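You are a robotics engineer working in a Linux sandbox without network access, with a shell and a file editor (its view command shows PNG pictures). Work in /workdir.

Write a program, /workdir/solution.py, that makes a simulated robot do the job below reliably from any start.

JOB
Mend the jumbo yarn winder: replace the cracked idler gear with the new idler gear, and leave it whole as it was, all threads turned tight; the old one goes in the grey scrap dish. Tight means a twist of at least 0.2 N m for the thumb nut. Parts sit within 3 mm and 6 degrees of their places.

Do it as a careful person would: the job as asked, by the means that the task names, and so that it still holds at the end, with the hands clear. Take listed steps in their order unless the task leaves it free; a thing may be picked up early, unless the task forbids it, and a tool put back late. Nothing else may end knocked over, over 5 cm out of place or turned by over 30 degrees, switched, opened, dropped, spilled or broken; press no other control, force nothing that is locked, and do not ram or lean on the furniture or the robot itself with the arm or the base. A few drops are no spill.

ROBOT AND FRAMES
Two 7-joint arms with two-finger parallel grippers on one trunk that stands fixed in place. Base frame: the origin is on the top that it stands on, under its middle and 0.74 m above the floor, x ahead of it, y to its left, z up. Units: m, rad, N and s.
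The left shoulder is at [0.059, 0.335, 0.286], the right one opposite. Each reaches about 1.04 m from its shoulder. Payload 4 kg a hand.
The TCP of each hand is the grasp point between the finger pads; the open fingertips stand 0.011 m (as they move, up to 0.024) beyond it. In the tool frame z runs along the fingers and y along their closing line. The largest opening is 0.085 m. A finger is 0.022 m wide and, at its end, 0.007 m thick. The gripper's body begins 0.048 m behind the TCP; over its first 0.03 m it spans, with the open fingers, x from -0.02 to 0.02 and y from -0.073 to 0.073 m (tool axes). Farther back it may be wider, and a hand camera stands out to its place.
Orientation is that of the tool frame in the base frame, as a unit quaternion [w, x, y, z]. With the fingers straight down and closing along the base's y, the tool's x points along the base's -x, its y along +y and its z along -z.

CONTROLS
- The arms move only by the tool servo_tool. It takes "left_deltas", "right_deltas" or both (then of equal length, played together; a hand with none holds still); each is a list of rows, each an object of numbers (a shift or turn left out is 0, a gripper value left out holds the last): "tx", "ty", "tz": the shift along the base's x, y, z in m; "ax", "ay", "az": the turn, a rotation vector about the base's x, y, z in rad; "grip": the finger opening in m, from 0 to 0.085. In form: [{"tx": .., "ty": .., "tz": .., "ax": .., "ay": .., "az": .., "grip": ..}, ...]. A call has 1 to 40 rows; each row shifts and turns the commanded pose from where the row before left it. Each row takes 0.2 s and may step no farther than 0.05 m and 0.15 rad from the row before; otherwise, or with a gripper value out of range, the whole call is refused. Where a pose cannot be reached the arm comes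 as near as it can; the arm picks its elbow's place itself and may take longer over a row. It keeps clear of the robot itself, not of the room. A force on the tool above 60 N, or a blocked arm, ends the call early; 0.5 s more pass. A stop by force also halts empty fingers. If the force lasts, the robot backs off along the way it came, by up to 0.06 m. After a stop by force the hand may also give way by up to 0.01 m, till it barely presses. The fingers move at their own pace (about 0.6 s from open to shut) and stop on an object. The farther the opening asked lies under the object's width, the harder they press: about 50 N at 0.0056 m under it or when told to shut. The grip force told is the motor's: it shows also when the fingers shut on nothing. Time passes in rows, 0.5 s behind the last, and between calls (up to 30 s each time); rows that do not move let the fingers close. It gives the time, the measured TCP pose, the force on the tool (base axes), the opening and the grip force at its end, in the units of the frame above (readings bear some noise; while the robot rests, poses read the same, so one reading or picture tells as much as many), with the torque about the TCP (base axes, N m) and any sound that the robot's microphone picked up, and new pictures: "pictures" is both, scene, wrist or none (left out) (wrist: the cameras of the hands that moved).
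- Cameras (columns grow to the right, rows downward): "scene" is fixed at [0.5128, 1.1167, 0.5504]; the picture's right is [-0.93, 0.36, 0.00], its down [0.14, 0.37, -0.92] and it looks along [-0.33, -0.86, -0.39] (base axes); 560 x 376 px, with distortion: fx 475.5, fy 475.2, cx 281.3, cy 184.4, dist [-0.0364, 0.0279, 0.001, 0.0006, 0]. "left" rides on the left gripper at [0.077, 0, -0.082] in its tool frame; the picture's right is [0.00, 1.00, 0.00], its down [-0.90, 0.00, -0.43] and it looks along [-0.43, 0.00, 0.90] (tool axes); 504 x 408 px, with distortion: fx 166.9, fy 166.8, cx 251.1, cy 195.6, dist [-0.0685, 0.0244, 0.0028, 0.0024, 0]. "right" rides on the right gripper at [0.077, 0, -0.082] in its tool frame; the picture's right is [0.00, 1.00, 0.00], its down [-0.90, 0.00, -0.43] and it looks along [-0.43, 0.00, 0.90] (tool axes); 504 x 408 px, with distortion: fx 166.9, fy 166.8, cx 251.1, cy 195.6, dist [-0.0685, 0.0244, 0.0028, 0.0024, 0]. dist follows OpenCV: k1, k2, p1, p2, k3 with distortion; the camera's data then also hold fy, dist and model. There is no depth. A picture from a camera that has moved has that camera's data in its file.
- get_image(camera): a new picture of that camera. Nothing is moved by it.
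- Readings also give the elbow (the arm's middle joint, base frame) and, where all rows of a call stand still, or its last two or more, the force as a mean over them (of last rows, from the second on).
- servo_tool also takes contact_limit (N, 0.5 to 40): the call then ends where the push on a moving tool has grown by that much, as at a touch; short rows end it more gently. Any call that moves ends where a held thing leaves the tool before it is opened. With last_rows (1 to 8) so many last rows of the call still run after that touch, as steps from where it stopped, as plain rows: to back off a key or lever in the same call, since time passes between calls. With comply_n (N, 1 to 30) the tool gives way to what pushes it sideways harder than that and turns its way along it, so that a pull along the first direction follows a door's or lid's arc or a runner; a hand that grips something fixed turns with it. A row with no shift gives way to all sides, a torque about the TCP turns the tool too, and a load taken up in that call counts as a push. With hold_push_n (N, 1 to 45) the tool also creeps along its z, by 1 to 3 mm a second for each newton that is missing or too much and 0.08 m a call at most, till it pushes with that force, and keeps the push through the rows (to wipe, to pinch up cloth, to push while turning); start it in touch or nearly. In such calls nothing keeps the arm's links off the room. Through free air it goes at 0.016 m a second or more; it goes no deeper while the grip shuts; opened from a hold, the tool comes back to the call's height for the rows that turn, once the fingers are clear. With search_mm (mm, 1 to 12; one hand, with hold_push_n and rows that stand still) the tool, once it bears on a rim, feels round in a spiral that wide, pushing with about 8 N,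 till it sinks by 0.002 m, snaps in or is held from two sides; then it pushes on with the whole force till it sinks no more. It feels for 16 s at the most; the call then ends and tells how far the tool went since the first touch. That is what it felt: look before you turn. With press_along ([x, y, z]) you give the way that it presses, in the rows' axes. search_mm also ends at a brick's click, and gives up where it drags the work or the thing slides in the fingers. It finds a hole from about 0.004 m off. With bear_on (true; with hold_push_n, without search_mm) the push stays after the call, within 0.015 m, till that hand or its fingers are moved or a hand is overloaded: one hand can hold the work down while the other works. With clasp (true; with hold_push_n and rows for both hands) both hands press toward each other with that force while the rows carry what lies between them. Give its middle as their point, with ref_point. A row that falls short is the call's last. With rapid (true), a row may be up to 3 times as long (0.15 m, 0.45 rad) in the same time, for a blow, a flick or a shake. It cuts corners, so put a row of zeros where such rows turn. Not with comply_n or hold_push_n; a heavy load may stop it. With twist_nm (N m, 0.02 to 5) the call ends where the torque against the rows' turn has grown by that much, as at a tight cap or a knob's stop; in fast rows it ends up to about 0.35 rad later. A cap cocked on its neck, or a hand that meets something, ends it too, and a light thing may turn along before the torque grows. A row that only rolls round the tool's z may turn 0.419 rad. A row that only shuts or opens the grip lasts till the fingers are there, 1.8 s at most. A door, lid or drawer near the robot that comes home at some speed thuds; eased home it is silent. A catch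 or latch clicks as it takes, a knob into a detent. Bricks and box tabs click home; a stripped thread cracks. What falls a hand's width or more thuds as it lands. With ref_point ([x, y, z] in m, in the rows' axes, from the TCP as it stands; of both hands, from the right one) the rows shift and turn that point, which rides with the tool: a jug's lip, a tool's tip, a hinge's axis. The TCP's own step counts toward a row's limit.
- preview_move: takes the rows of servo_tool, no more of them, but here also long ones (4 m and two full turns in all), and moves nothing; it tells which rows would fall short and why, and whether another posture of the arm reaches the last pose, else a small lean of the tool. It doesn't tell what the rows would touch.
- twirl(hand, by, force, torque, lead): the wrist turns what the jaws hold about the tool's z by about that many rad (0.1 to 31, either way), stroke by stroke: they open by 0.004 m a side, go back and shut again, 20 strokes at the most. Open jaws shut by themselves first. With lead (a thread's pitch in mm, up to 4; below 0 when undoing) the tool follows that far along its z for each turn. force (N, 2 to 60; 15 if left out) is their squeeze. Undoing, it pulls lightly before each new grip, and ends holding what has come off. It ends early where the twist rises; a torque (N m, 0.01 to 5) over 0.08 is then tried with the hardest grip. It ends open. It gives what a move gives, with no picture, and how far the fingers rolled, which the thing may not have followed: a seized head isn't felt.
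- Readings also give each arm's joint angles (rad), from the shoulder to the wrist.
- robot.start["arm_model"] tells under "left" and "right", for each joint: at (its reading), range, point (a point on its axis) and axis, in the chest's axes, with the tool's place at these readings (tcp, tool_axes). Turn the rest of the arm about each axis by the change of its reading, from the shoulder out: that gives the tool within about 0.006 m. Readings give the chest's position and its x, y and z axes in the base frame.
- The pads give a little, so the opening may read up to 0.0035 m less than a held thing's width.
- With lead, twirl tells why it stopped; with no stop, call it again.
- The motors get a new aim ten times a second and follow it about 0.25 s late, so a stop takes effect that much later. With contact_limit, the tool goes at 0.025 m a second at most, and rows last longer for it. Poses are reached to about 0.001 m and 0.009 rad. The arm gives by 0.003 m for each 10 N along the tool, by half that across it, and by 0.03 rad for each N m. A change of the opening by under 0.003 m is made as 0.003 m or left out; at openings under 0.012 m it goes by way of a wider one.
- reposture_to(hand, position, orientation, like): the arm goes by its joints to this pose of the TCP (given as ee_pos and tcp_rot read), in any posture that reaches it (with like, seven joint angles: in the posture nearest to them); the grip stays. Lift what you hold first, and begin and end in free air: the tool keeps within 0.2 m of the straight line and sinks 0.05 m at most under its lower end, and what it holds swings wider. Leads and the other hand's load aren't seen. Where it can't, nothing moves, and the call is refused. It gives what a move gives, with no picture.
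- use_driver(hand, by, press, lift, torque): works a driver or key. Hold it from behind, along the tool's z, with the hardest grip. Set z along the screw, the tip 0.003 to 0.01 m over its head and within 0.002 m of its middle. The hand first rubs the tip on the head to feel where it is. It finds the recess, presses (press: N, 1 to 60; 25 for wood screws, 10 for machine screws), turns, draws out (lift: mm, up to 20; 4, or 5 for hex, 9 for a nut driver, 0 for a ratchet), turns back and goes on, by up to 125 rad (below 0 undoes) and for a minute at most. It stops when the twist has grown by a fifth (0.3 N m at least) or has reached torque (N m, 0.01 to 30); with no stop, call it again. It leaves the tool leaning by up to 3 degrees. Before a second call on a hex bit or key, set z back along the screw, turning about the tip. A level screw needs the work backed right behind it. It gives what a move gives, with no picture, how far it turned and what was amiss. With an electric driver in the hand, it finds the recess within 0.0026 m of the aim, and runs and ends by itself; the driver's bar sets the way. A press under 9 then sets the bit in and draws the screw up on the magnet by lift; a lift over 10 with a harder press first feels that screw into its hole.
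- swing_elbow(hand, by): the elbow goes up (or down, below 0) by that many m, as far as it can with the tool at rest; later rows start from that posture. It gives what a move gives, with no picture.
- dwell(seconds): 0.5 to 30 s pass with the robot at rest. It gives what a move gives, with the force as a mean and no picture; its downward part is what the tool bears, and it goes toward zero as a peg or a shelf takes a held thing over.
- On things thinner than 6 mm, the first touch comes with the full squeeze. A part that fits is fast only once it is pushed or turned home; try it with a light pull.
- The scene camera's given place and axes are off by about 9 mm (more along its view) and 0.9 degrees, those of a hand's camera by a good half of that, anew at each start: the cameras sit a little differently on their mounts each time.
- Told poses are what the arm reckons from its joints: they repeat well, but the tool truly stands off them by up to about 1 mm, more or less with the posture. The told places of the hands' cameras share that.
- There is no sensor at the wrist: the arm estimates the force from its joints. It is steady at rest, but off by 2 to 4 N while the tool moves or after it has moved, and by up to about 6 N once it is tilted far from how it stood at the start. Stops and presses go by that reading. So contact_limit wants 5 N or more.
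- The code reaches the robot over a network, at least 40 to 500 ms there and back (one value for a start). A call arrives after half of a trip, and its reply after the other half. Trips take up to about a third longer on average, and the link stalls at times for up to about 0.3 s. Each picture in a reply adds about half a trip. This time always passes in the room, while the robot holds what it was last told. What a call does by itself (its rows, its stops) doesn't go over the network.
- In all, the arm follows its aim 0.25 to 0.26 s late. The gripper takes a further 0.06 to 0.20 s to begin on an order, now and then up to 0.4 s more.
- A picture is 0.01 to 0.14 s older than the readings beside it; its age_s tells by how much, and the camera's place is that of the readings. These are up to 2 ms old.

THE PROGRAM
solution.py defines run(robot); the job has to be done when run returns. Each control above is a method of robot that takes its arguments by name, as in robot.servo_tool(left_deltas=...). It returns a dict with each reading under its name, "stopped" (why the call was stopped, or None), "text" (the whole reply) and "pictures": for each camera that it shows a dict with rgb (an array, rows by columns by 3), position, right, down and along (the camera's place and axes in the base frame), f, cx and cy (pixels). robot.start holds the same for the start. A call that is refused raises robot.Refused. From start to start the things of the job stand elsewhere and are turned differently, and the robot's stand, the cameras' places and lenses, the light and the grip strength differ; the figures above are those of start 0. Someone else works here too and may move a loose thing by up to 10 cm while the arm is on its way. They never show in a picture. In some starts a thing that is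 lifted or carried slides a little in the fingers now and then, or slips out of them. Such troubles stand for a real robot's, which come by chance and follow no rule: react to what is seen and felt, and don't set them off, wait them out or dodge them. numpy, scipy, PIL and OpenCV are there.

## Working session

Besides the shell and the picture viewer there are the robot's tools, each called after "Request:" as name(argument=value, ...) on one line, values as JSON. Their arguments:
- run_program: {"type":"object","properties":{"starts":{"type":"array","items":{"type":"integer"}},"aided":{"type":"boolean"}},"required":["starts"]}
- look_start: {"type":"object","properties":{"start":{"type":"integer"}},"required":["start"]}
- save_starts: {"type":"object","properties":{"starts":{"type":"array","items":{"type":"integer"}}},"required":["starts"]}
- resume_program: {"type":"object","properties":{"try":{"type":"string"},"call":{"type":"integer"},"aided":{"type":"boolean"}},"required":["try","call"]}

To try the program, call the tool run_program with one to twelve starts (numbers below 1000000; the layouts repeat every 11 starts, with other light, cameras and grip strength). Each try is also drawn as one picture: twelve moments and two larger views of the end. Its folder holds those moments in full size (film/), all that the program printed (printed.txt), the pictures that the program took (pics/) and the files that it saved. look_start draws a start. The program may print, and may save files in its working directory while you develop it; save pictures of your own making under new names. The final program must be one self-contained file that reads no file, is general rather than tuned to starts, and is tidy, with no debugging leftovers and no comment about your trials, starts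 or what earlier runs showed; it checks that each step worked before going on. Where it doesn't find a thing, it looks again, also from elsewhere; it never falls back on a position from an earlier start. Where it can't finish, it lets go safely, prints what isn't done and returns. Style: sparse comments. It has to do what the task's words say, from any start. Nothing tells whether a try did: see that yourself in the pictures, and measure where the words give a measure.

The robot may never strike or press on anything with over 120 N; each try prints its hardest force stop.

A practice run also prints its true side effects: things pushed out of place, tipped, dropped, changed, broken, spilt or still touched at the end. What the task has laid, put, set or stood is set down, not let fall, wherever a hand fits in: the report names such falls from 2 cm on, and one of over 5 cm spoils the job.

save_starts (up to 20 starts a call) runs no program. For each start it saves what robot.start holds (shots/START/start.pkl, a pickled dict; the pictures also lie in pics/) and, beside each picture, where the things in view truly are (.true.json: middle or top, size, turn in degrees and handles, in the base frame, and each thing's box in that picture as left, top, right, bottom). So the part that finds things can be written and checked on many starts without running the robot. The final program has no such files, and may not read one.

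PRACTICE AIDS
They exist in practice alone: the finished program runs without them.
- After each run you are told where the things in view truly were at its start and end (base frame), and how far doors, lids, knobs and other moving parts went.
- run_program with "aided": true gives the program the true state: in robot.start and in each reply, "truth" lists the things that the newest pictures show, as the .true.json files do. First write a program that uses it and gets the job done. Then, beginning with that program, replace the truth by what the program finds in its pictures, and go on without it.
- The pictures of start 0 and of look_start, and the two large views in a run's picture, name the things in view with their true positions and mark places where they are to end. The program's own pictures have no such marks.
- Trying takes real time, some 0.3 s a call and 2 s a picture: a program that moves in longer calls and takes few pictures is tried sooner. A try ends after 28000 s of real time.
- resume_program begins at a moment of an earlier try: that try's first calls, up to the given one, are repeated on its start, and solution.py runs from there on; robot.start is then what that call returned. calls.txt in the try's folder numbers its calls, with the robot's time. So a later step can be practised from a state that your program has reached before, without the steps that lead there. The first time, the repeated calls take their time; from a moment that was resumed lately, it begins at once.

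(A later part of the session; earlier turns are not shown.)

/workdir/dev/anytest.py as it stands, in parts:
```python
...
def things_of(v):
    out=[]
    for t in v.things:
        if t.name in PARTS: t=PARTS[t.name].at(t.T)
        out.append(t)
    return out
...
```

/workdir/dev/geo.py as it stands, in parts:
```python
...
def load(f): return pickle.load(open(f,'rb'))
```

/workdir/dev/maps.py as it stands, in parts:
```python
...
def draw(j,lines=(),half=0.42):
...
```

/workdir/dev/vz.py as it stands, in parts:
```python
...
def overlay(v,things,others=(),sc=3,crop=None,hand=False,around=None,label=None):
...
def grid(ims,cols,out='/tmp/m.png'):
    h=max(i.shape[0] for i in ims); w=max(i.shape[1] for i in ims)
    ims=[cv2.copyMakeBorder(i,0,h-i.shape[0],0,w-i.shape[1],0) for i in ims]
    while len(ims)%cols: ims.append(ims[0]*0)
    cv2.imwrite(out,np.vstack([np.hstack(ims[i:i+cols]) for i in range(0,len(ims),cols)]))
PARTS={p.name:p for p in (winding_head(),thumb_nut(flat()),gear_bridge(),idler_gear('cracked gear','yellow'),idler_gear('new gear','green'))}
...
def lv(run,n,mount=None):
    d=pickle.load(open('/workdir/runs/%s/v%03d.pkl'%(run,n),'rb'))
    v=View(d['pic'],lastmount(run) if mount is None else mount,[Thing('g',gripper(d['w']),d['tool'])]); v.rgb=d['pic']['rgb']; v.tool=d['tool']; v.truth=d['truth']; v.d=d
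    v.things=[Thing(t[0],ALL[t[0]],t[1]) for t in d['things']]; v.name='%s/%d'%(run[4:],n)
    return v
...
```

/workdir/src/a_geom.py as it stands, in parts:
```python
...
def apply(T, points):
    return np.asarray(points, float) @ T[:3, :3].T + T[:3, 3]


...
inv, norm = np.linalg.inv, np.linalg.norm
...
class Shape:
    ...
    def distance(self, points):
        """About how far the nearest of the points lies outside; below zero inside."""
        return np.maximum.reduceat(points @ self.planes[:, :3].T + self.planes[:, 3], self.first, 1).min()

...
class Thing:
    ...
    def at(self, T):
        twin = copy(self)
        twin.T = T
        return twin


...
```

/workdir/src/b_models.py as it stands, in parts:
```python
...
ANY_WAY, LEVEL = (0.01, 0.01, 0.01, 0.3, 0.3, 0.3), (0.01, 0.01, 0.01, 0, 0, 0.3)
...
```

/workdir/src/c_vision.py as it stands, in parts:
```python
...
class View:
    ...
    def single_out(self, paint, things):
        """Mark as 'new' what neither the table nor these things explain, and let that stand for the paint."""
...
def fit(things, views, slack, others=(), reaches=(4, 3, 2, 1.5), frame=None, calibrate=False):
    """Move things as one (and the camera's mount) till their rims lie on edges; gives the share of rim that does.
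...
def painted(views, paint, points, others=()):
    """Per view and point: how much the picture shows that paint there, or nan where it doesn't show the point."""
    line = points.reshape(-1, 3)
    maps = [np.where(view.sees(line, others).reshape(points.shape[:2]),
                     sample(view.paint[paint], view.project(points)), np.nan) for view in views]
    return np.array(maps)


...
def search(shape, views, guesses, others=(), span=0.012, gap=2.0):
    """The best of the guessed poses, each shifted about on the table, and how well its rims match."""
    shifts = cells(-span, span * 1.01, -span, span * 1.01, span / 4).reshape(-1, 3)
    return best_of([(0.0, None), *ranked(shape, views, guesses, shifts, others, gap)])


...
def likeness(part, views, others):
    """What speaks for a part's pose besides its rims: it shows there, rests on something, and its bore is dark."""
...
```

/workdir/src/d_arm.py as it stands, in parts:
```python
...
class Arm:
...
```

```bash
cd /workdir && cat > /tmp/a.py <<'E'
from vz import *
import re,types
for d in sorted(glob.glob('runs/02[89]*')+glob.glob('runs/032*')):
    s=int(d.split('start')[1])
    if s%11!=1: continue
    st=pickle.load(open(d+'/start.pkl','rb')); a=Arm(types.SimpleNamespace(start=st),'right')
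    q=[eval(m[1])[3] for l in open(d+'/log.txt') if (m:=re.search(r' q (\[.*?\]) ez',l))]
    print(d,a.shoulder.round(4),st['arm_model']['right']['range'][3],np.sort(q)[-60::6])
E
dev/py /tmp/a.py; sed -n '/> tighten/,/attempt fit_head/p' runs/032_start133/log.txt | grep "\. " | cut -c1-175 | sed -n '1,8p;18,32p'; grep any_pose runs/032_start135/log.txt | cut -c1-200 | awk '$0~/\] 0\.[3-9]/' | head
```

```text
runs/028_start100 [ 0.055  -0.332   0.2857] [0.03491, 2.53073] [2.5  2.5  2.51 2.52 2.53 2.53 2.53 2.53 2.53 2.53]
runs/028_start111 [ 0.063  -0.3344  0.2857] [0.03491, 2.53073] [2.48 2.48 2.48 2.5  2.51 2.51 2.52 2.52 2.52 2.52]
runs/029_start122 [ 0.0626 -0.3347  0.2857] [0.03491, 2.53073] [2.46 2.47 2.48 2.48 2.48 2.5  2.51 2.51 2.52 2.52]
runs/032_start133 [ 0.0591 -0.3355  0.2858] [0.03491, 2.53073] [2.52 2.52 2.52 2.53 2.53 2.54 2.54 2.54 2.55 2.55]
 667.9 c324         . servo 14  (295.9 -393.3 123.2 y-76.8 t0.3) w38.9 g0 F [-1.2, 0.9, 1.0] Tz 0.01 q [-0.15, 0.18, 0.14, 2.4, -0.05, 0.56, -1.02] ez0.70 
 671.3 c325         . servo 14  (295.8 -393.0 123.5 y17.4 t0.2) w38.9 g0 F [-0.6, 1.4, 2.2] Tz 0.01 q [-0.42, 0.19, -0.18, 2.4, 0.07, 0.56, 0.49] ez0.70 
 673.5 c326         . servo 8  (295.0 -393.4 118.3 y57.6 t0.1) w38.9 g0 F [-0.6, 1.1, 2.4] Tz 0.06 q [-0.54, 0.22, -0.31, 2.4, 0.13, 0.54, 1.12] ez0.70 
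 675.6 c327         . servo 8 {'contact_limit': 8} (294.7 -393.1 88.6 y58.0 t0.1) w38.9 g0 F [-0.6, 0.9, 1.9] Tz 0.02 q [-0.49, 0.31, -0.27, 2.44, 0.21, 0.4, 1.05] ez0.69 
 692.5 c328     . twirl 0 {'by': 10, 'lead': 1.0, 'torque': 0.3} (295.0 -393.1 88.1 y-46.2 t0.4) w40.5 g0 F [-1.2, 0.6, 1.0] Tz -0.05 q [-0.09, 0.3, 0.23, 2.46, -0.19, 0.4, -0
 693.2 c329     . servo 1  (294.9 -393.1 88.1 y-46.2 t0.4) w40.5 g0 F [-0.9, 0.7, 1.2] Tz -0.06 q [-0.09, 0.3, 0.23, 2.46, -0.19, 0.4, -0.32] ez0.69 
 694.4 c330     . servo 1  (294.7 -392.9 88.1 y-46.2 t0.4) w26.7 g45 F [-1.2, 1.6, 1.0] Tz 0.05 q [-0.08, 0.29, 0.24, 2.46, -0.19, 0.39, -0.33] ez0.69 
 695.1 c331     . servo 1  (294.8 -392.9 88.1 y-49.0 t0.3) w26.7 g45 F [-1.2, 3.1, 1.9] Tz 0.34 q [-0.06, 0.3, 0.25, 2.46, -0.2, 0.39, -0.37] ez0.69 
 702.9 c341     . servo 1  (295.5 -393.7 87.8 y-80.7 t0.2) w38.9 g0 F [1.1, 1.8, 0.8] Tz 0.11 q [0.06, 0.3, 0.41, 2.47, -0.31, 0.41, -0.79] ez0.69 
 703.7 c342     . servo 1  (295.4 -394.0 87.8 y-84.3 t0.2) w38.9 g0 F [-1.0, 0.7, 1.1] Tz 0.02 q [0.08, 0.31, 0.43, 2.47, -0.32, 0.41, -0.84] ez0.69 
 704.4 c343     . servo 1  (294.6 -393.0 87.8 y-87.4 t0.2) w38.9 g0 F [-0.8, 0.0, 1.8] Tz 0.04 q [0.09, 0.31, 0.45, 2.47, -0.34, 0.41, -0.88] ez0.69 
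 705.6 c344     . servo 3  (295.4 -393.0 118.4 y-87.2 t0.3) w38.9 g0 F [-0.6, 0.3, 0.6] Tz -0.06 q [0.19, 0.21, 0.53, 2.43, -0.2, 0.54, -1.01] ez0.70 
 709.0 c345         . servo 14  (248.8 -440.8 124.1 y-6.8 t1.1) w38.9 g0 F [-0.3, 1.5, 0.6] Tz 0.0 q [-0.26, 0.14, 0.34, 2.46, -0.11, 0.56, 0.57] ez0.70 
 711.1 c346         . servo 8  (225.0 -464.7 118.5 y33.5 t1.5) w38.9 g0 F [1.2, 0.5, 4.0] Tz -0.07 q [-0.45, 0.16, 0.26, 2.48, -0.07, 0.54, 1.36] ez0.70 
 713.3 c347         . servo 8 {'contact_limit': 8} (225.3 -464.4 88.0 y33.5 t1.5) w38.9 g0 F [-1.0, 0.2, 2.7] Tz 0.05 q [-0.5, 0.26, 0.22, 2.52, -0.14, 0.39, 1.44] ez0.69 
 797.5 c348     . twirl 0 {'by': 10, 'lead': 1.0, 'torque': 0.3} (225.1 -464.4 86.4 y-142.3 t1.3) w40.5 g0 F [-0.2, 0.2, -0.1] Tz -0.02 q [0.13, 0.39, 1.05, 2.55, -0.7, 0.51, 
 798.2 c349     . servo 1  (225.1 -464.4 86.4 y-142.3 t1.3) w40.5 g0 F [-0.2, 0.2, 0.0] Tz -0.02 q [0.13, 0.39, 1.05, 2.55, -0.7, 0.51, -0.96] ez0.67 
 799.4 c350     . servo 1  (225.0 -464.3 86.4 y-142.2 t1.3) w27.3 g45 F [-0.5, 0.5, 1.5] Tz 0.12 q [0.13, 0.39, 1.05, 2.55, -0.7, 0.52, -0.96] ez0.67 
 800.2 c351     . servo 1  (225.0 -464.3 86.4 y-142.2 t1.3) w27.3 g45 F [-0.3, 0.7, 0.9] Tz 0.07 q [0.13, 0.39, 1.05, 2.55, -0.7, 0.51, -0.96] ez0.67 right hand out of reach, 
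 800.9 c352     . servo 1  (225.0 -464.2 86.4 y-142.2 t1.3) w26.7 g44 F [-1.0, 1.2, 0.9] Tz 0.16 q [0.13, 0.39, 1.04, 2.55, -0.7, 0.51, -0.96] ez0.67 right hand out of reach, 
 801.7 c353     . servo 1  (225.0 -464.2 86.4 y-142.2 t1.3) w26.7 g45 F [-0.9, 1.7, 0.9] Tz 0.0 q [0.13, 0.39, 1.04, 2.55, -0.7, 0.51, -0.96] ez0.67 right hand out of reach, a
 802.4 c354     . servo 1  (225.0 -464.2 86.3 y-142.2 t1.3) w26.7 g45 F [-1.3, 1.5, 1.0] Tz 0.01 q [0.13, 0.39, 1.04, 2.55, -0.7, 0.51, -0.96] ez0.67 right hand out of reach, 
 803.2 c355     . servo 1  (225.0 -464.2 86.3 y-142.2 t1.2) w26.7 g45 F [-0.8, 2.0, 2.6] Tz 0.21 q [0.13, 0.39, 1.04, 2.55, -0.7, 0.51, -0.96] ez0.67 right hand out of reach, 
 357.0 c166       # any_pose thumb nut [v20,v21,v22,v23] [0.2484 0.1834 0.01  ] 0.59 [0.2377 0.1747 0.0028] tilt 180 TRUE d=[-117.5   35.6   -4.8] y109 t0
 357.0 c166       # any_pose thumb nut [v20,v21,v22,v23] [0.5844 0.1994 0.01  ] 0.38 [0.5867 0.1957 0.0038] tilt 180 TRUE d=[ 102.5 -189.3   -3.8] y178 t0
 357.0 c166       # any_pose thumb nut [v20,v21,v22,v23] [0.6324 0.3714 0.01  ] 0.39 [0.6426 0.3646 0.0014] tilt 180 TRUE d=[158.4 -20.5  -6.2] y178 t0
 455.9 c214       # any_pose cracked gear [v34,v35,v36,v37] [0.2339 0.1688 0.01  ] 0.34 [0.2348 0.1719 0.0126] tilt 0 TRUE d=[-233.   -15.1  -17.6] y90 t0
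 491.5 c225       # any_pose cracked gear [v38,v39,v40,v41] [0.6199 0.1893 0.05  ] 0.30 [0.6086 0.1894 0.0247] tilt 109 TRUE d=[139.5  -2.1 -11.7] y90 t0
 528.9 c236       # any_pose cracked gear [v42,v43,v44,v45] [0.2339 0.1674 0.01  ] 0.35 [0.2399 0.1748 0.0148] tilt 180 TRUE d=[-227.9  -12.2  -25. ] y90 t0
 528.9 c236       # any_pose cracked gear [v42,v43,v44,v45] [0.5891 0.179  0.01  ] 0.32 [0.594  0.1855 0.0067] tilt 0 TRUE d=[126.1  -1.4 -23.4] y90 t0
 574.3 c249       # any_pose cracked gear [v46,v47,v48,v49] [0.6196 0.4075 0.04  ] 0.32 [0.6241 0.4019 0.0272] tilt 67 TRUE d=[160.6 215.5  -6.1] y90 t0
 574.3 c249       # any_pose cracked gear [v46,v47,v48,v49] [0.6196 0.489  0.04  ] 0.48 [0.6374 0.4849 0.0261] tilt 53 TRUE d=[171.9 294.9  -5.9] y90 t0
 614.1 c262       # any_pose cracked gear [v50,v51,v52,v53] [0.6374 0.4849 0.0261] 0.38 [0.6565 0.4684 0.0084] tilt 0 TRUE d=[188.7 281.5 -21.7] y90 t0
```

```bash
cd /workdir && grep "any_pose.*v34" runs/032_start135/log.txt | cut -c1-200; cat > /tmp/a.py <<'E'
from anytest import *
run='032_start135'; V=[lv(run,n) for n in range(34,38)]; part=PARTS['cracked gear']; others=things_of(V[0])
for v in V: v.single_out(part.paint,others)
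T=lv(run,32).d['things'][8][1]; tr=part.at(T); print(T[:3,3])
share=fit([tr],V,LEVEL,others); pts=apply(tr.T,tr.cloud)
print(share,likeness(tr,V,others),[(o.name,round(o.shape.distance(apply(inv(o.T),pts)),4)) for o in others[:3]],np.nanmean(painted(V,part.paint,pts[None],others)))
ims=[overlay(v,[tr],others,around=50,sc=3.5) for v in V]
for v in V:
    v.rgb=np.uint8(np.dstack([v.paint['new']*255]*3)); ims.append(overlay(v,[tr],others,around=50,sc=3.5))
grid(ims,4)
from maps import *
grid([draw(load('032_start136',k),half=0.5) for k in (6,9)],2,'/tmp/m2.png')
E
dev/py /tmp/a.py
```

```text
 455.9 c214       # any_pose cracked gear [v34,v35,v36,v37] [0.2339 0.1688 0.01  ] 0.34 [0.2348 0.1719 0.0126] tilt 0 TRUE d=[-233.   -15.1  -17.6] y90 t0
 455.9 c214       # any_pose cracked gear [v34,v35,v36,v37] [ 0.5425 -0.0292  0.01  ] -0.00 [ 0.5374 -0.0404 -0.0019] tilt 0 TRUE d=[  69.6 -227.3  -32. ] y90 t0
 455.9 c214       # any_pose cracked gear [v34,v35,v36,v37] [0.461 0.489 0.07 ] -0.24 [0.4674 0.4963 0.0496] tilt 74 TRUE d=[ -2.1 313.7  16.1] y90 t0
 455.9 c214       # any_pose cracked gear [v34,v35,v36,v37] [0.2514 0.489  0.055 ] 0.28 [0.2463 0.5064 0.0325] tilt 45 TRUE d=[-221.7  322.8    1. ] y90 t0
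 455.9 c214       # any_pose cracked gear [v34,v35,v36,v37] [0.5891 0.1688 0.01  ] 0.12 [0.5933 0.182  0.0035] tilt 0 TRUE d=[125.4  -4.9 -26.6] y90 t0
 455.9 c214       # any_pose cracked gear [v34,v35,v36,v37] [0.1699 0.489  0.085 ] -0.91 [0.1544 0.4842 0.0678] tilt 47 TRUE d=[-313.8  300.8   36.1] y90 t0
 455.9 c214       # any_pose cracked gear [v34,v35,v36,v37] [0.4699 0.1893 0.05  ] 0.14 [0.4705 0.1864 0.0334] tilt 0 TRUE d=[ 2.6 -0.5  3.3] y90 t0
[0.47023819 0.18731724 0.021     ]
0.5296070758684219 -0.46649462390245977 [('frame', np.float64(0.0005)), ('crank', np.float64(-0.0011)), ('spindle', np.float64(-0.0001))] 0.1935216
```

View /tmp/m.png

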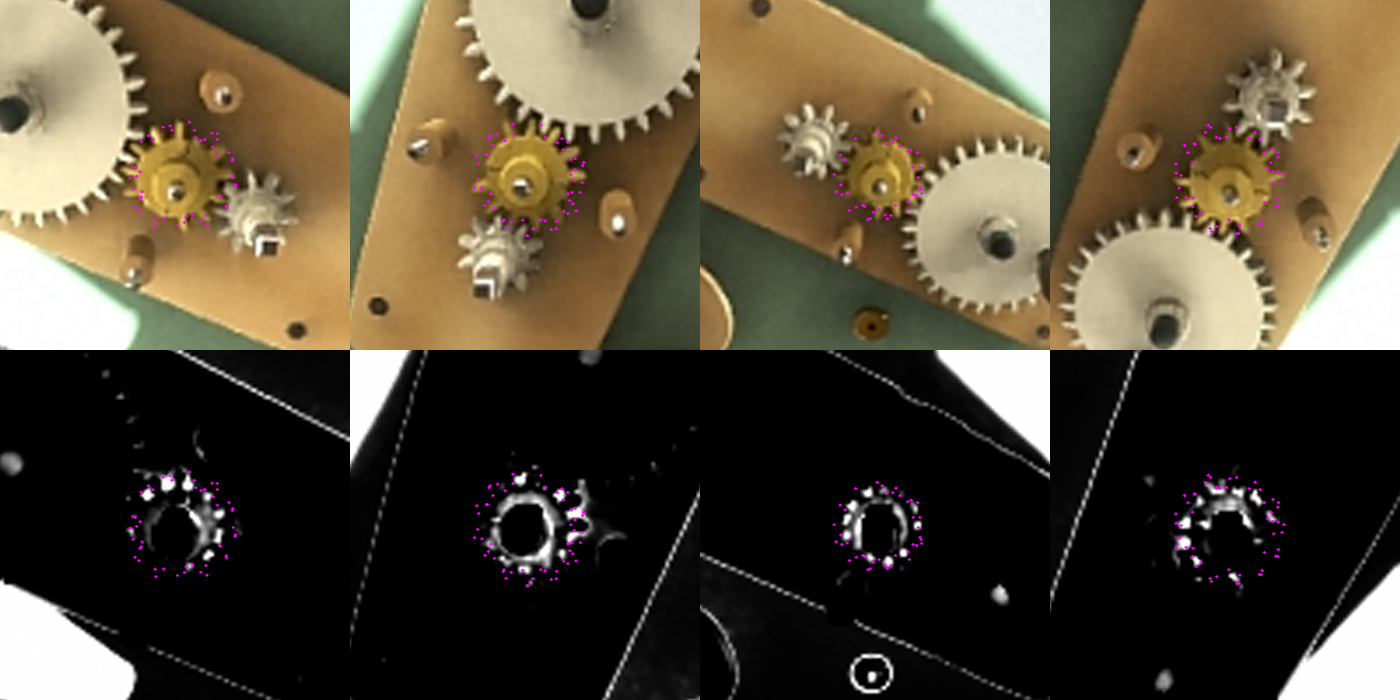

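View /tmp/m2.png

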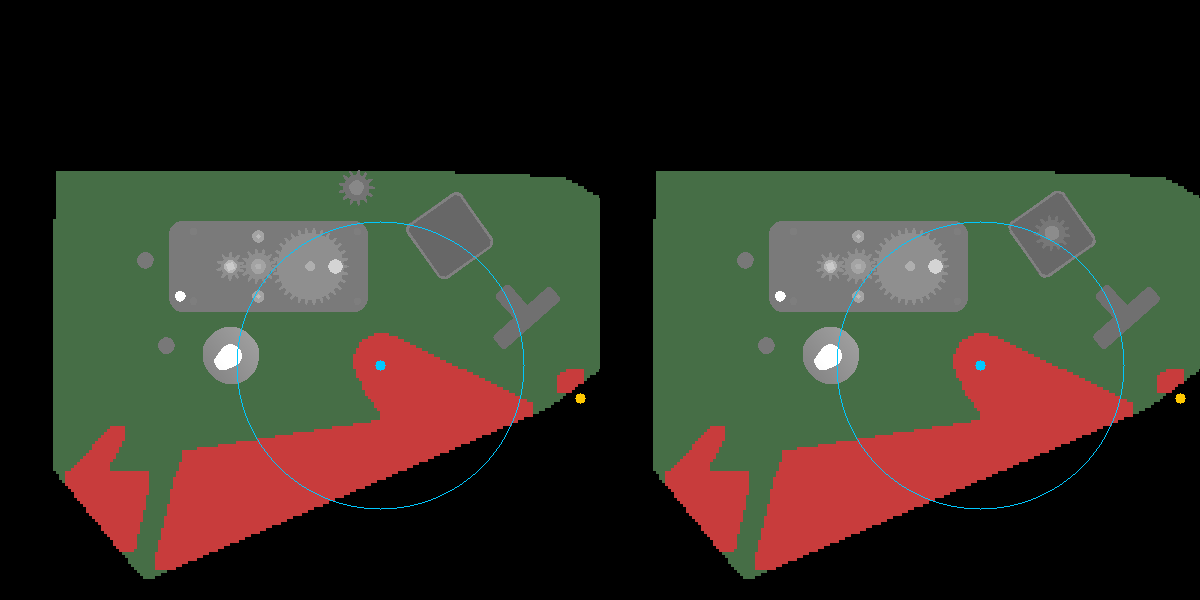

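```bash
cd /workdir && cat > /tmp/a.py <<'E'
from maps import *
ims=[]
for s in (132,135,137,141):
    r='032_start%d'%s; j=load(r,6); m=draw(j,half=0.42)
    ims+=[cv2.resize(m,(380,380)),*[cv2.resize(lv(r,n).rgb[:,:,::-1],(470,380)) for n in (1,2)]]
grid(ims,3)
E
dev/py /tmp/a.py; for s in 132 141; do sed -n '/attempt fit_gear/,/fetch Anew/p' runs/032_start$s/log.txt | grep -E "plan_|# plan" | cut -c1-150; done
```

```text
 409.5 c191         > plan_grasp new gear [] 
 409.5 c191         < plan_grasp [(-11.1 0.0 43.2 y180.0 t23.0),0.0236] 
 439.5 c209         > plan_grasp new gear [] 
 439.5 c209         < plan_grasp [(0.0 0.0 41.0 y180.0 t0.0),0.0236] 
 470.1 c225         > plan_grasp gear bridge [] 
 470.1 c225         < plan_grasp [(31.0 0.0 25.5 y180.0 t0.0),0.03] 
 499.0 c241         > plan_grasp thumb nut [] 
 499.0 c241         < plan_grasp [(0.0 0.0 27.5 y180.0 t0.0),0.027] 
 608.4 c291         > plan_grasp thumb nut [] 
 608.4 c291         < plan_grasp [(0.0 0.0 27.5 y180.0 t0.0),0.027] 
 822.2 c388         > plan_grasp winding head [] 
 822.2 c388         < plan_grasp [(15.5 0.0 87.0 y180.0 t0.0),0.0325] 
 534.5 c236         > plan_grasp new gear [] 
 534.5 c236           > plan_rescue new gear [] 
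 534.5 c236           < plan_rescue [(1.3 0.0 41.3 y0.0 t15.0),0.0236] 
 534.5 c236           # plan lean 15 pitch 15 width 24 land 0 strain 0.0
 534.5 c236         < plan_grasp [(1.3 0.0 41.3 y0.0 t15.0),0.0236] 
 575.3 c256         > plan_grasp new gear [] 
 575.3 c256         < plan_grasp [(0.0 0.0 41.0 y180.0 t0.0),0.0236] 
 611.6 c273         > plan_grasp gear bridge [] 
 611.6 c273         < plan_grasp [(31.0 0.0 25.5 y180.0 t0.0),0.03] 
 643.5 c289         > plan_grasp thumb nut [] 
 643.5 c289         < plan_grasp [(0.0 0.0 27.5 y180.0 t0.0),0.027] 
 760.2 c339         > plan_grasp thumb nut [] 
 760.2 c339         < plan_grasp [(0.0 0.0 27.5 y180.0 t0.0),0.027] 
 781.9 c349         > plan_grasp thumb nut [(89.5 689.1 27.5 y-161.8 t0.0)] 
 781.9 c349         < plan_grasp [(0.0 0.0 27.5 y180.0 t0.0),0.027] 
```

View /tmp/m.png

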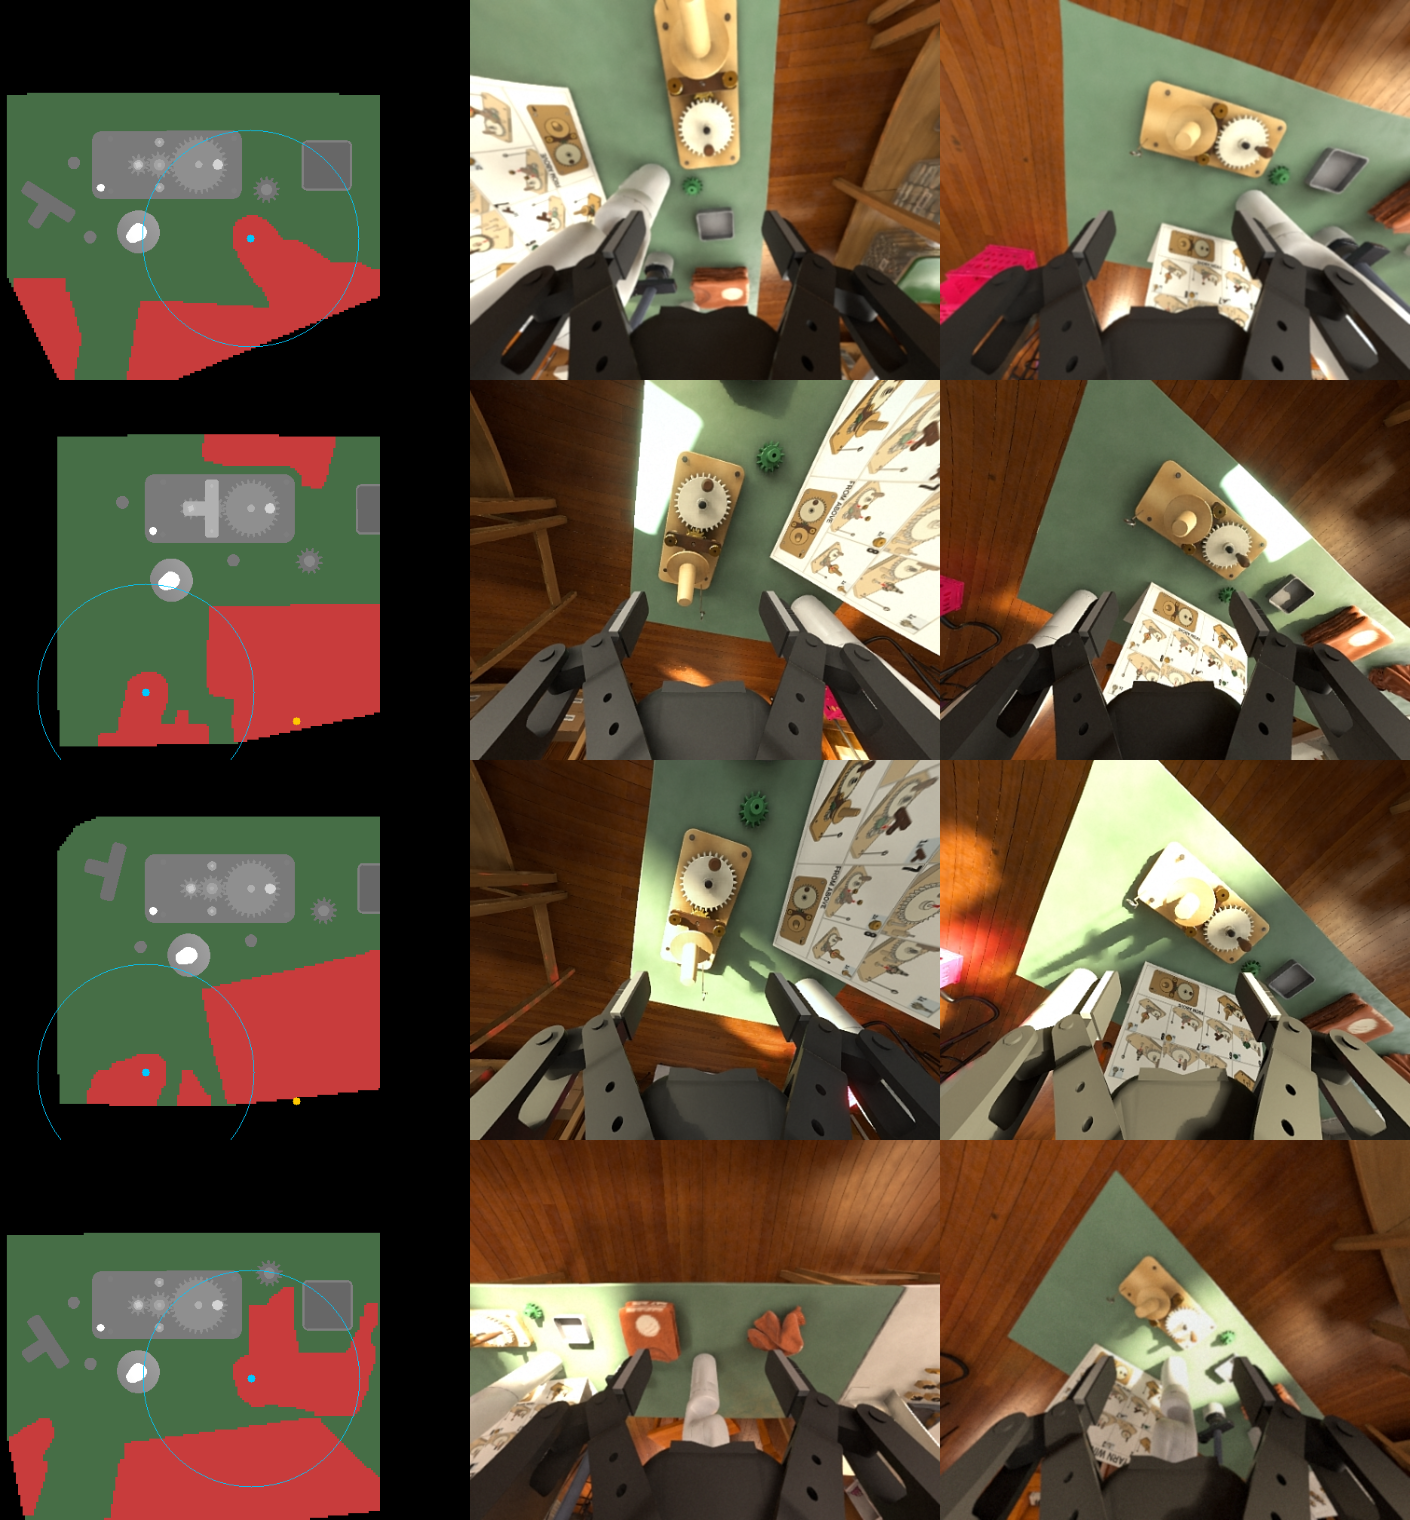

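```bash
cd /workdir && ls shots | sort -n | tr '\n' ' '; du -sh shots runs; df -h . | tail -1
```

```text
0 1 2 3 4 5 6 7 8 9 10 11 12 13 14 15 16 17 18 19 20 21 22 23 24 25 26 27 28 29 30 31 32 33 34 35 36 37 38 39 40 41 42 43 44 45 46 47 48 49 50 139M	shots
3.0G	runs
/dev/vda        252G  4.6G   77G   6% /
```

Request:
save_starts(starts=[200,201,202,203,204,205,206,207,208,209,210,211,212,213,214,215,216,217,218,219])

```text
shots/200: start.pkl, pics/000_scene.true.json, pics/000_right.true.json, pics/000_left.true.json
shots/201: start.pkl, pics/000_scene.true.json, pics/000_right.true.json, pics/000_left.true.json
shots/202: start.pkl, pics/000_scene.true.json, pics/000_right.true.json, pics/000_left.true.json
shots/203: start.pkl, pics/000_scene.true.json, pics/000_right.true.json, pics/000_left.true.json
shots/204: start.pkl, pics/000_scene.true.json, pics/000_right.true.json, pics/000_left.true.json
shots/205: start.pkl, pics/000_scene.true.json, pics/000_right.true.json, pics/000_left.true.json
shots/206: start.pkl, pics/000_scene.true.json, pics/000_right.true.json, pics/000_left.true.json
shots/207: start.pkl, pics/000_scene.true.json, pics/000_right.true.json, pics/000_left.true.json
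shots/208: start.pkl, pics/000_scene.true.json, pics/000_right.true.json, pics/000_left.true.json
shots/209: start.pkl, pics/000_scene.true.json, pics/000_right.true.json, pics/000_left.true.json
shots/210: start.pkl, pics/000_scene.true.json, pics/000_right.true.json, pics/000_left.true.json
shots/211: start.pkl, pics/000_scene.true.json, pics/000_right.true.json, pics/000_left.true.json
shots/212: start.pkl, pics/000_scene.true.json, pics/000_right.true.json, pics/000_left.true.json
shots/213: start.pkl, pics/000_scene.true.json, pics/000_right.true.json, pics/000_left.true.json
shots/214: start.pkl, pics/000_scene.true.json, pics/000_right.true.json, pics/000_left.true.json
shots/215: start.pkl, pics/000_scene.true.json, pics/000_right.true.json, pics/000_left.true.json
shots/216: start.pkl, pics/000_scene.true.json, pics/000_right.true.json, pics/000_left.true.json
shots/217: start.pkl, pics/000_scene.true.json, pics/000_right.true.json, pics/000_left.true.json
shots/218: start.pkl, pics/000_scene.true.json, pics/000_right.true.json, pics/000_left.true.json
shots/219: start.pkl, pics/000_scene.true.json, pics/000_right.true.json, pics/000_left.true.json
```

```bash
cd /workdir && ls && wc -l src/*.py && cat src/a_geom.py src/b_models.py
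```

```text
dev
pics
runs
shots
solution.py
src
start0
  197 src/a_geom.py
   94 src/b_models.py
  261 src/c_vision.py
  310 src/d_arm.py
  750 src/e_job.py
 1612 total
"""Replace the cracked idler gear of the jumbo yarn winder."""
from contextlib import suppress
from copy import copy
from itertools import product

import cv2
import numpy as np
from scipy.sparse import csr_matrix
from scipy.sparse.csgraph import dijkstra
from scipy.spatial import ConvexHull
from scipy.spatial.transform import Rotation

UP = np.array([0.0, 0.0, 1.0])


class Failed(Exception):
    pass


class Hemmed(Failed):
    """The hand has no room to take a part."""

    def __init__(self, part):
        super().__init__(f'the hand does not get at the {part.name}')
        self.part = part


class Anew(Exception):
    """A part has got away or does not sit right in the fingers: the step has to begin again."""


# ---------------------------------------------------------------- poses

def pose(shift=(0, 0, 0), turn=(0, 0, 0)):
    T = np.eye(4)
    T[:3, :3] = Rotation.from_rotvec(turn).as_matrix()
    T[:3, 3] = shift
    return T


def flat(x=0.0, y=0.0, z=0.0, yaw=0.0):
    return pose((x, y, z), (0, 0, yaw))


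def apply(T, points):
    return np.asarray(points, float) @ T[:3, :3].T + T[:3, 3]


def rotvec(T):
    return Rotation.from_matrix(T[:3, :3]).as_rotvec()


def yaw_of(T):
    return np.arctan2(T[1, 0], T[0, 0])


def tilt_of(T):
    return np.arccos(np.clip(T[2, 2], -1, 1))


def apart(A, B):
    return norm(A[:3, 3] - B[:3, 3])


def wrap(angle, period=2 * np.pi):
    return (angle + period / 2) % period - period / 2


def heading(angle):
    return np.array([np.cos(angle), np.sin(angle), 0.0])


def unit(v):
    return v / np.maximum(np.linalg.norm(v, axis=-1, keepdims=True), 1e-12)


def best_of(scored):
    return max(scored, key=lambda option: option[0])


inv, norm = np.linalg.inv, np.linalg.norm
UPSIDE_DOWN = pose(turn=(np.pi, 0, 0))


# ---------------------------------------------------------------- shapes

def drum(radius, z0, z1, x=0.0, y=0.0, top=None, sides=24):
    a = np.arange(sides) * 2 * np.pi / sides
    return np.array([(x + r * np.cos(t), y + r * np.sin(t), z)
                     for r, z in ((radius, z0), (top or radius, z1)) for t in a])


def slab(x0, x1, y0, y1, z0, z1, corner=0.0):
    return np.vstack([drum(corner, z0, z1, x, y, sides=16)
                      for x in (x0 + corner, x1 - corner) for y in (y0 + corner, y1 - corner)])


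def cog(count, root, tip, z0, z1, paint, flank=(0.0021, 0.0019, 0.0008)):
    edge = zip((root - 0.001, (root + tip) / 2, tip), flank)
    tooth = np.array([(r, s * w, z) for r, w in edge for s in (-1, 1) for z in (z0, z1)])
    teeth = [apply(flat(yaw=2 * np.pi * k / count), tooth) for k in range(count)]
    return [(solid, paint) for solid in teeth + [drum(root, z0, z1, sides=2 * count)]]


class Shape:
    """A rigid thing as a union of convex, painted solids."""

    def __init__(self, solids):
        self.solids = solids
        self.paints = np.array([paint for _, paint in solids])
        self.corners = np.vstack([points for points, _ in solids])
        planes, ends, sides, owner = [], [], [], []
        for k, (points, _) in enumerate(solids):
            hull = ConvexHull(points)
            planes.append(np.unique(hull.equations.round(7), axis=0))
            for j in range(3):
                other = hull.neighbors[:, j]
                sharp = (other > np.arange(len(other))) & (norm(hull.equations - hull.equations[other], axis=1) > 1e-6)
                ends.append(points[np.delete(hull.simplices, j, 1)][sharp])
                sides.append(np.stack([hull.equations, hull.equations[other]], 1)[sharp])
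                owner += [k] * sharp.sum()
        self.first = np.cumsum([0] + [len(p) for p in planes[:-1]])
        self.planes, self.ends, self.sides = np.vstack(planes), np.vstack(ends), np.vstack(sides)
        self.owner = np.array(owner)

    def cloud(self):
        """Points spread over the solids, close enough to test them against a map of heights."""
        middles = np.array([points.mean(0) for points, _ in self.solids])[self.owner]
        rims = np.linspace(self.ends[:, 0], self.ends[:, 1], 8)
        points = np.vstack([*rims, *((rims + middles) / 2)])
        kept = np.unique((points / 0.006).round(), axis=0, return_index=True)[1]
        return np.unique(np.vstack([points[kept], self.corners]), axis=0)

    def distance(self, points):
        """About how far the nearest of the points lies outside; below zero inside."""
        return np.maximum.reduceat(points @ self.planes[:, :3].T + self.planes[:, 3], self.first, 1).min()

    def crossings(self, eye, points, margin):
        """Per ray and solid: whether it is hit, and the share of the way to the point at which it is entered."""
        height = self.planes @ np.r_[eye, 1] - margin
        rate = (points - eye) @ self.planes[:, :3].T
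        share = -height / np.where(np.abs(rate) < 1e-12, 1e-12, rate)
        enter = np.maximum.reduceat(np.where(rate < -1e-12, share, 0), self.first, 1)
        leave = np.minimum.reduceat(np.where(rate < -1e-12, np.inf, share), self.first, 1)
        return enter < leave, enter

    def silhouette(self, eye, spacing):
        """Points on the rims of the solids as seen from eye, with their outward ways and solids."""
        facing = self.sides @ np.r_[eye, 1] > 0
        rim = np.flatnonzero(facing[:, 0] != facing[:, 1])
        a, b = self.ends[rim, 0], self.ends[rim, 1]
        out = np.cross(unit(a - eye), b - a)
        run = np.r_[0, np.cumsum(norm(out, axis=1))]
        at = np.arange(spacing / 2, run[-1], spacing)
        k = np.searchsorted(run, at) - 1
        out = unit(out) * np.sign((out * self.sides[rim, :, :3].sum(1)).sum(1))[:, None]
        share = (at - run[k]) / (run[k + 1] - run[k])
        return a[k] + share[:, None] * (b - a)[k], out[k], self.owner[rim[k]]


class Thing:
    """A shape at the pose T. It looks the same after 1 / folds of a turn."""

    def __init__(self, name, shape, T=None, folds=1):
        self.name, self.shape, self.T, self.folds = name, shape, T, folds
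        self.paint = shape.paints[0]
        self.radius = norm(shape.corners[:, :2], axis=1).max()
        self.height = shape.corners[:, 2].max()
        self.fine_turn = min(0.005 / self.radius, np.pi / 2 / folds)
        self.seated = False

    def at(self, T):
        twin = copy(self)
        twin.T = T
        return twin


class Part(Thing):
    """A thing to be handled.

    Upright, the TCP takes it at grasp (in its own frame), the jaws closing along its y on width. Lying otherwise, it
    is taken across a waist: a frame and the width along its y. It is free of the winder once it is rise above its
    seat. The rough shape leaves out what is too fine to search for."""

    def __init__(self, name, shape, seat, folds, grasp, width, rise, waists, rough=None, is_round=True):
        super().__init__(name, shape, folds=folds)
        self.seat, self.grasp, self.width, self.rise = seat, grasp, width, rise
        self.waists, self.rough, self.is_round = waists, rough or shape, is_round
        self.cloud = shape.cloud()
        self.middle = self.cloud.mean(0)
        self.size = norm(self.cloud - self.middle, axis=1).max()

    def centre(self):
        return apply(self.T, self.middle)

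    def stands(self):
        return tilt_of(self.T) < 0.25 and abs(self.T[2, 3]) < 0.006


# ---------------------------------------------------------------- the winder, about its idler pin, x toward the spindle

# Mean and spread of log(red / green), log(blue / green) and log(green), with the table as the reference.
PAINTS = {name: np.float32(tone) for name, tone in {
    'table': ((-0.12, -0.28, 4.9), (0.05, 0.055, 0.6)),
    'green': ((-0.65, -0.55, 4.6), (0.22, 0.2, 0.6)),
    'white': ((0.03, -0.12, 5.4), (0.04, 0.08, 0.3)),
    'grey': ((0.07, -0.06, 4.8), (0.045, 0.05, 0.4)),
    'wood': ((0.24, -0.5, 5.15), (0.08, 0.15, 0.35)),
    'brown': ((0.45, -0.35, 4.25), (0.14, 0.12, 0.4)),
    'brass': ((0.35, -1.1, 4.3), (0.18, 0.35, 0.5)),
    'yellow': ((0.15, -1.1, 5.0), (0.08, 0.3, 0.4)),
    'dark': ((0.1, -0.12, 3.9), (0.1, 0.12, 0.45)),
}.items()}
ANY_WAY, LEVEL = (0.01, 0.01, 0.01, 0.3, 0.3, 0.3), (0.01, 0.01, 0.01, 0, 0, 0.3)
MOUNT_SLACK = np.array([0.004] * 3 + [0.008] * 3)

STUDS = (-0.05, 0.05)
BASE = [(slab(-0.1816, 0.148, -0.0747, 0.0747, 0.0015, 0.0176, 0.02), 'wood')]
FRAME = Shape(BASE + [(drum(0.0054, 0.0176, 0.0202, x, y, sides=12), 'dark')
                      for x in (-0.165, 0.1082) for y in (-0.058, 0.058)]
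              + [(drum(0.0093, 0.0176, 0.05, 0, y), 'wood') for y in STUDS]
              + [(drum(0.003, 0.05, 0.068, 0, y, sides=8), 'plain') for y in STUDS]
              + [(drum(0.0103, 0.0176, 0.0205), 'dark'), (drum(0.004, 0.02, 0.059, sides=8), 'plain'),
                 (drum(0.004, 0.018, 0.155, 0.13, 0.05, top=0.008, sides=8), 'plain')])
CRANK = Shape(cog(30, 0.0546, 0.063, 0.022, 0.034, 'white')
              + [(drum(0.0075, 0.0446, 0.0584), 'dark'), (drum(0.011, 0.035, 0.087, -0.042, sides=8), 'plain')])
SPINDLE = Shape(cog(10, 0.015, 0.0232, 0.022, 0.034, 'white')
                + [(drum(0.01, 0.035, 0.063, top=0.008), 'plain'),
                   (slab(-0.005, 0.005, -0.005, 0.005, 0.063, 0.079), 'plain')])
BRIDGE = Shape([(slab(-0.0147, 0.0147, -0.0638, 0.0638, 0.0003, 0.0102, 0.006), 'brown'),
                (slab(0, 0.0632, -0.0147, 0.0147, 0.0003, 0.0102, 0.006), 'brown')])
NUT = Shape([(drum(0.0129, 0.007, 0.016), 'brass'), (drum(0.008, 0, 0.007), 'brass')])
CONE = pose((0.0007, 0, 0.0324), (0, 0.2, 0))
HEAD = Shape([(drum(0.0217, 0.0005, 0.03), 'wood'), (apply(CONE, drum(0.0468, 0, 0.0035, sides=40)), 'wood'),
              (apply(CONE, drum(0.0183, 0.0035, 0.0893, top=0.0132)), 'wood')])
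DISH_FLOOR, DISH_BLOCK = 0.003, slab(-0.055, 0.055, -0.055, 0.055, 0, 0.022, 0.012)
DISH_WALLS = slab(0.052, 0.055, -0.044, 0.044, 0, 0.022), DISH_BLOCK[(DISH_BLOCK[:, :2] > 0.042).all(1)]
DISH = Shape([(DISH_BLOCK * (1, 1, DISH_FLOOR / 0.022), 'grey')]
             + [(apply(flat(yaw=k * np.pi / 2), wall), 'grey') for wall in DISH_WALLS for k in range(4)])

CRANK_SEAT, SPINDLE_SEAT = flat(-0.0866), flat(0.0466, yaw=np.pi / 10)
GEAR_SEAT, BRIDGE_SEAT, HEAD_SEAT = flat(z=0.021), flat(z=0.05), SPINDLE_SEAT @ flat(z=0.063)
NUT_SEATS = [flat(0, y, 0.06) for y in STUDS]


def joined(*placed):
    return Shape([(apply(T, points), paint) for shape, T in placed for points, paint in shape.solids])


SKETCH = joined((Shape(BASE), flat()), (Shape([(drum(0.059, 0.021, 0.035), 'white')]), CRANK_SEAT),
                (BRIDGE, BRIDGE_SEAT), (HEAD, HEAD_SEAT))


def winding_head():
    waists = [(CONE @ flat(z=0.045), 0.032), (CONE @ flat(z=0.07), 0.029), (flat(z=0.014), 0.0434)]
    return Part('winding head', HEAD, HEAD_SEAT, 1, (0.0155, 0, 0.087), 0.0325, 0.016, waists)


def thumb_nut(seat):
    return Part('thumb nut', NUT, seat, 16, (0, 0, 0.0275), 0.027, 0.008, [(flat(z=0.0115), 0.027)])


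def gear_bridge():
    waists = [(flat(x, y, 0.0052, np.pi / 2 * (y != 0)), 0.03) for x, y in ((0.034, 0), (0, 0.036), (0, -0.036))]
    return Part('gear bridge', BRIDGE, BRIDGE_SEAT, 1, (0.031, 0, 0.0255), 0.03, 0.029, waists, is_round=False)


def idler_gear(name, paint):
    hub = [(drum(0.0114, 0.01, 0.0285), paint)]
    shape, rough = cog(13, 0.021, 0.0291, 0.0014, 0.012, paint), [(drum(0.026, 0.0014, 0.012), paint)]
    waists = [(flat(z=0.0067), 0.0575), (flat(z=0.021), 0.0236)]
    return Part(name, Shape(shape + hub), GEAR_SEAT, 13, (0, 0, 0.041), 0.0236, 0.038, waists, Shape(rough + hub))


def fingertip(opening):
    return np.interp(opening, (0.018, 0.04, 0.06, 0.085), (0.0244, 0.0226, 0.0191, 0.0109))


def gripper(opening):
    tip, y = fingertip(opening), opening / 2
    finger = np.vstack([slab(-0.0115, 0.0115, y, y + 0.008, tip - 0.001, tip),
                        slab(-0.0115, 0.0115, y, y + 0.015, tip - 0.038, tip - 0.018)])
    link = np.vstack([slab(-0.015, 0.015, y, y + 0.022, tip - 0.05, tip - 0.036),
                      slab(-0.021, 0.021, 0.012, 0.073, -0.09, -0.055)])
    body = np.vstack([slab(-0.02, 0.02, -0.04, 0.04, -0.06, -0.048), drum(0.04, -0.12, -0.08, sides=12)])
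    return Shape([(points * (1, side, 1), 'dark') for points in (finger, link) for side in (1, -1)] + [(body, 'dark')])


def hand_cloud(opening):
    camera = slab(0.055, 0.108, -0.022, 0.022, -0.12, -0.068)
    return Shape(gripper(opening).solids + [(camera, 'dark'), (drum(0.06, -0.3, -0.13, sides=12), 'white')]).cloud()
```

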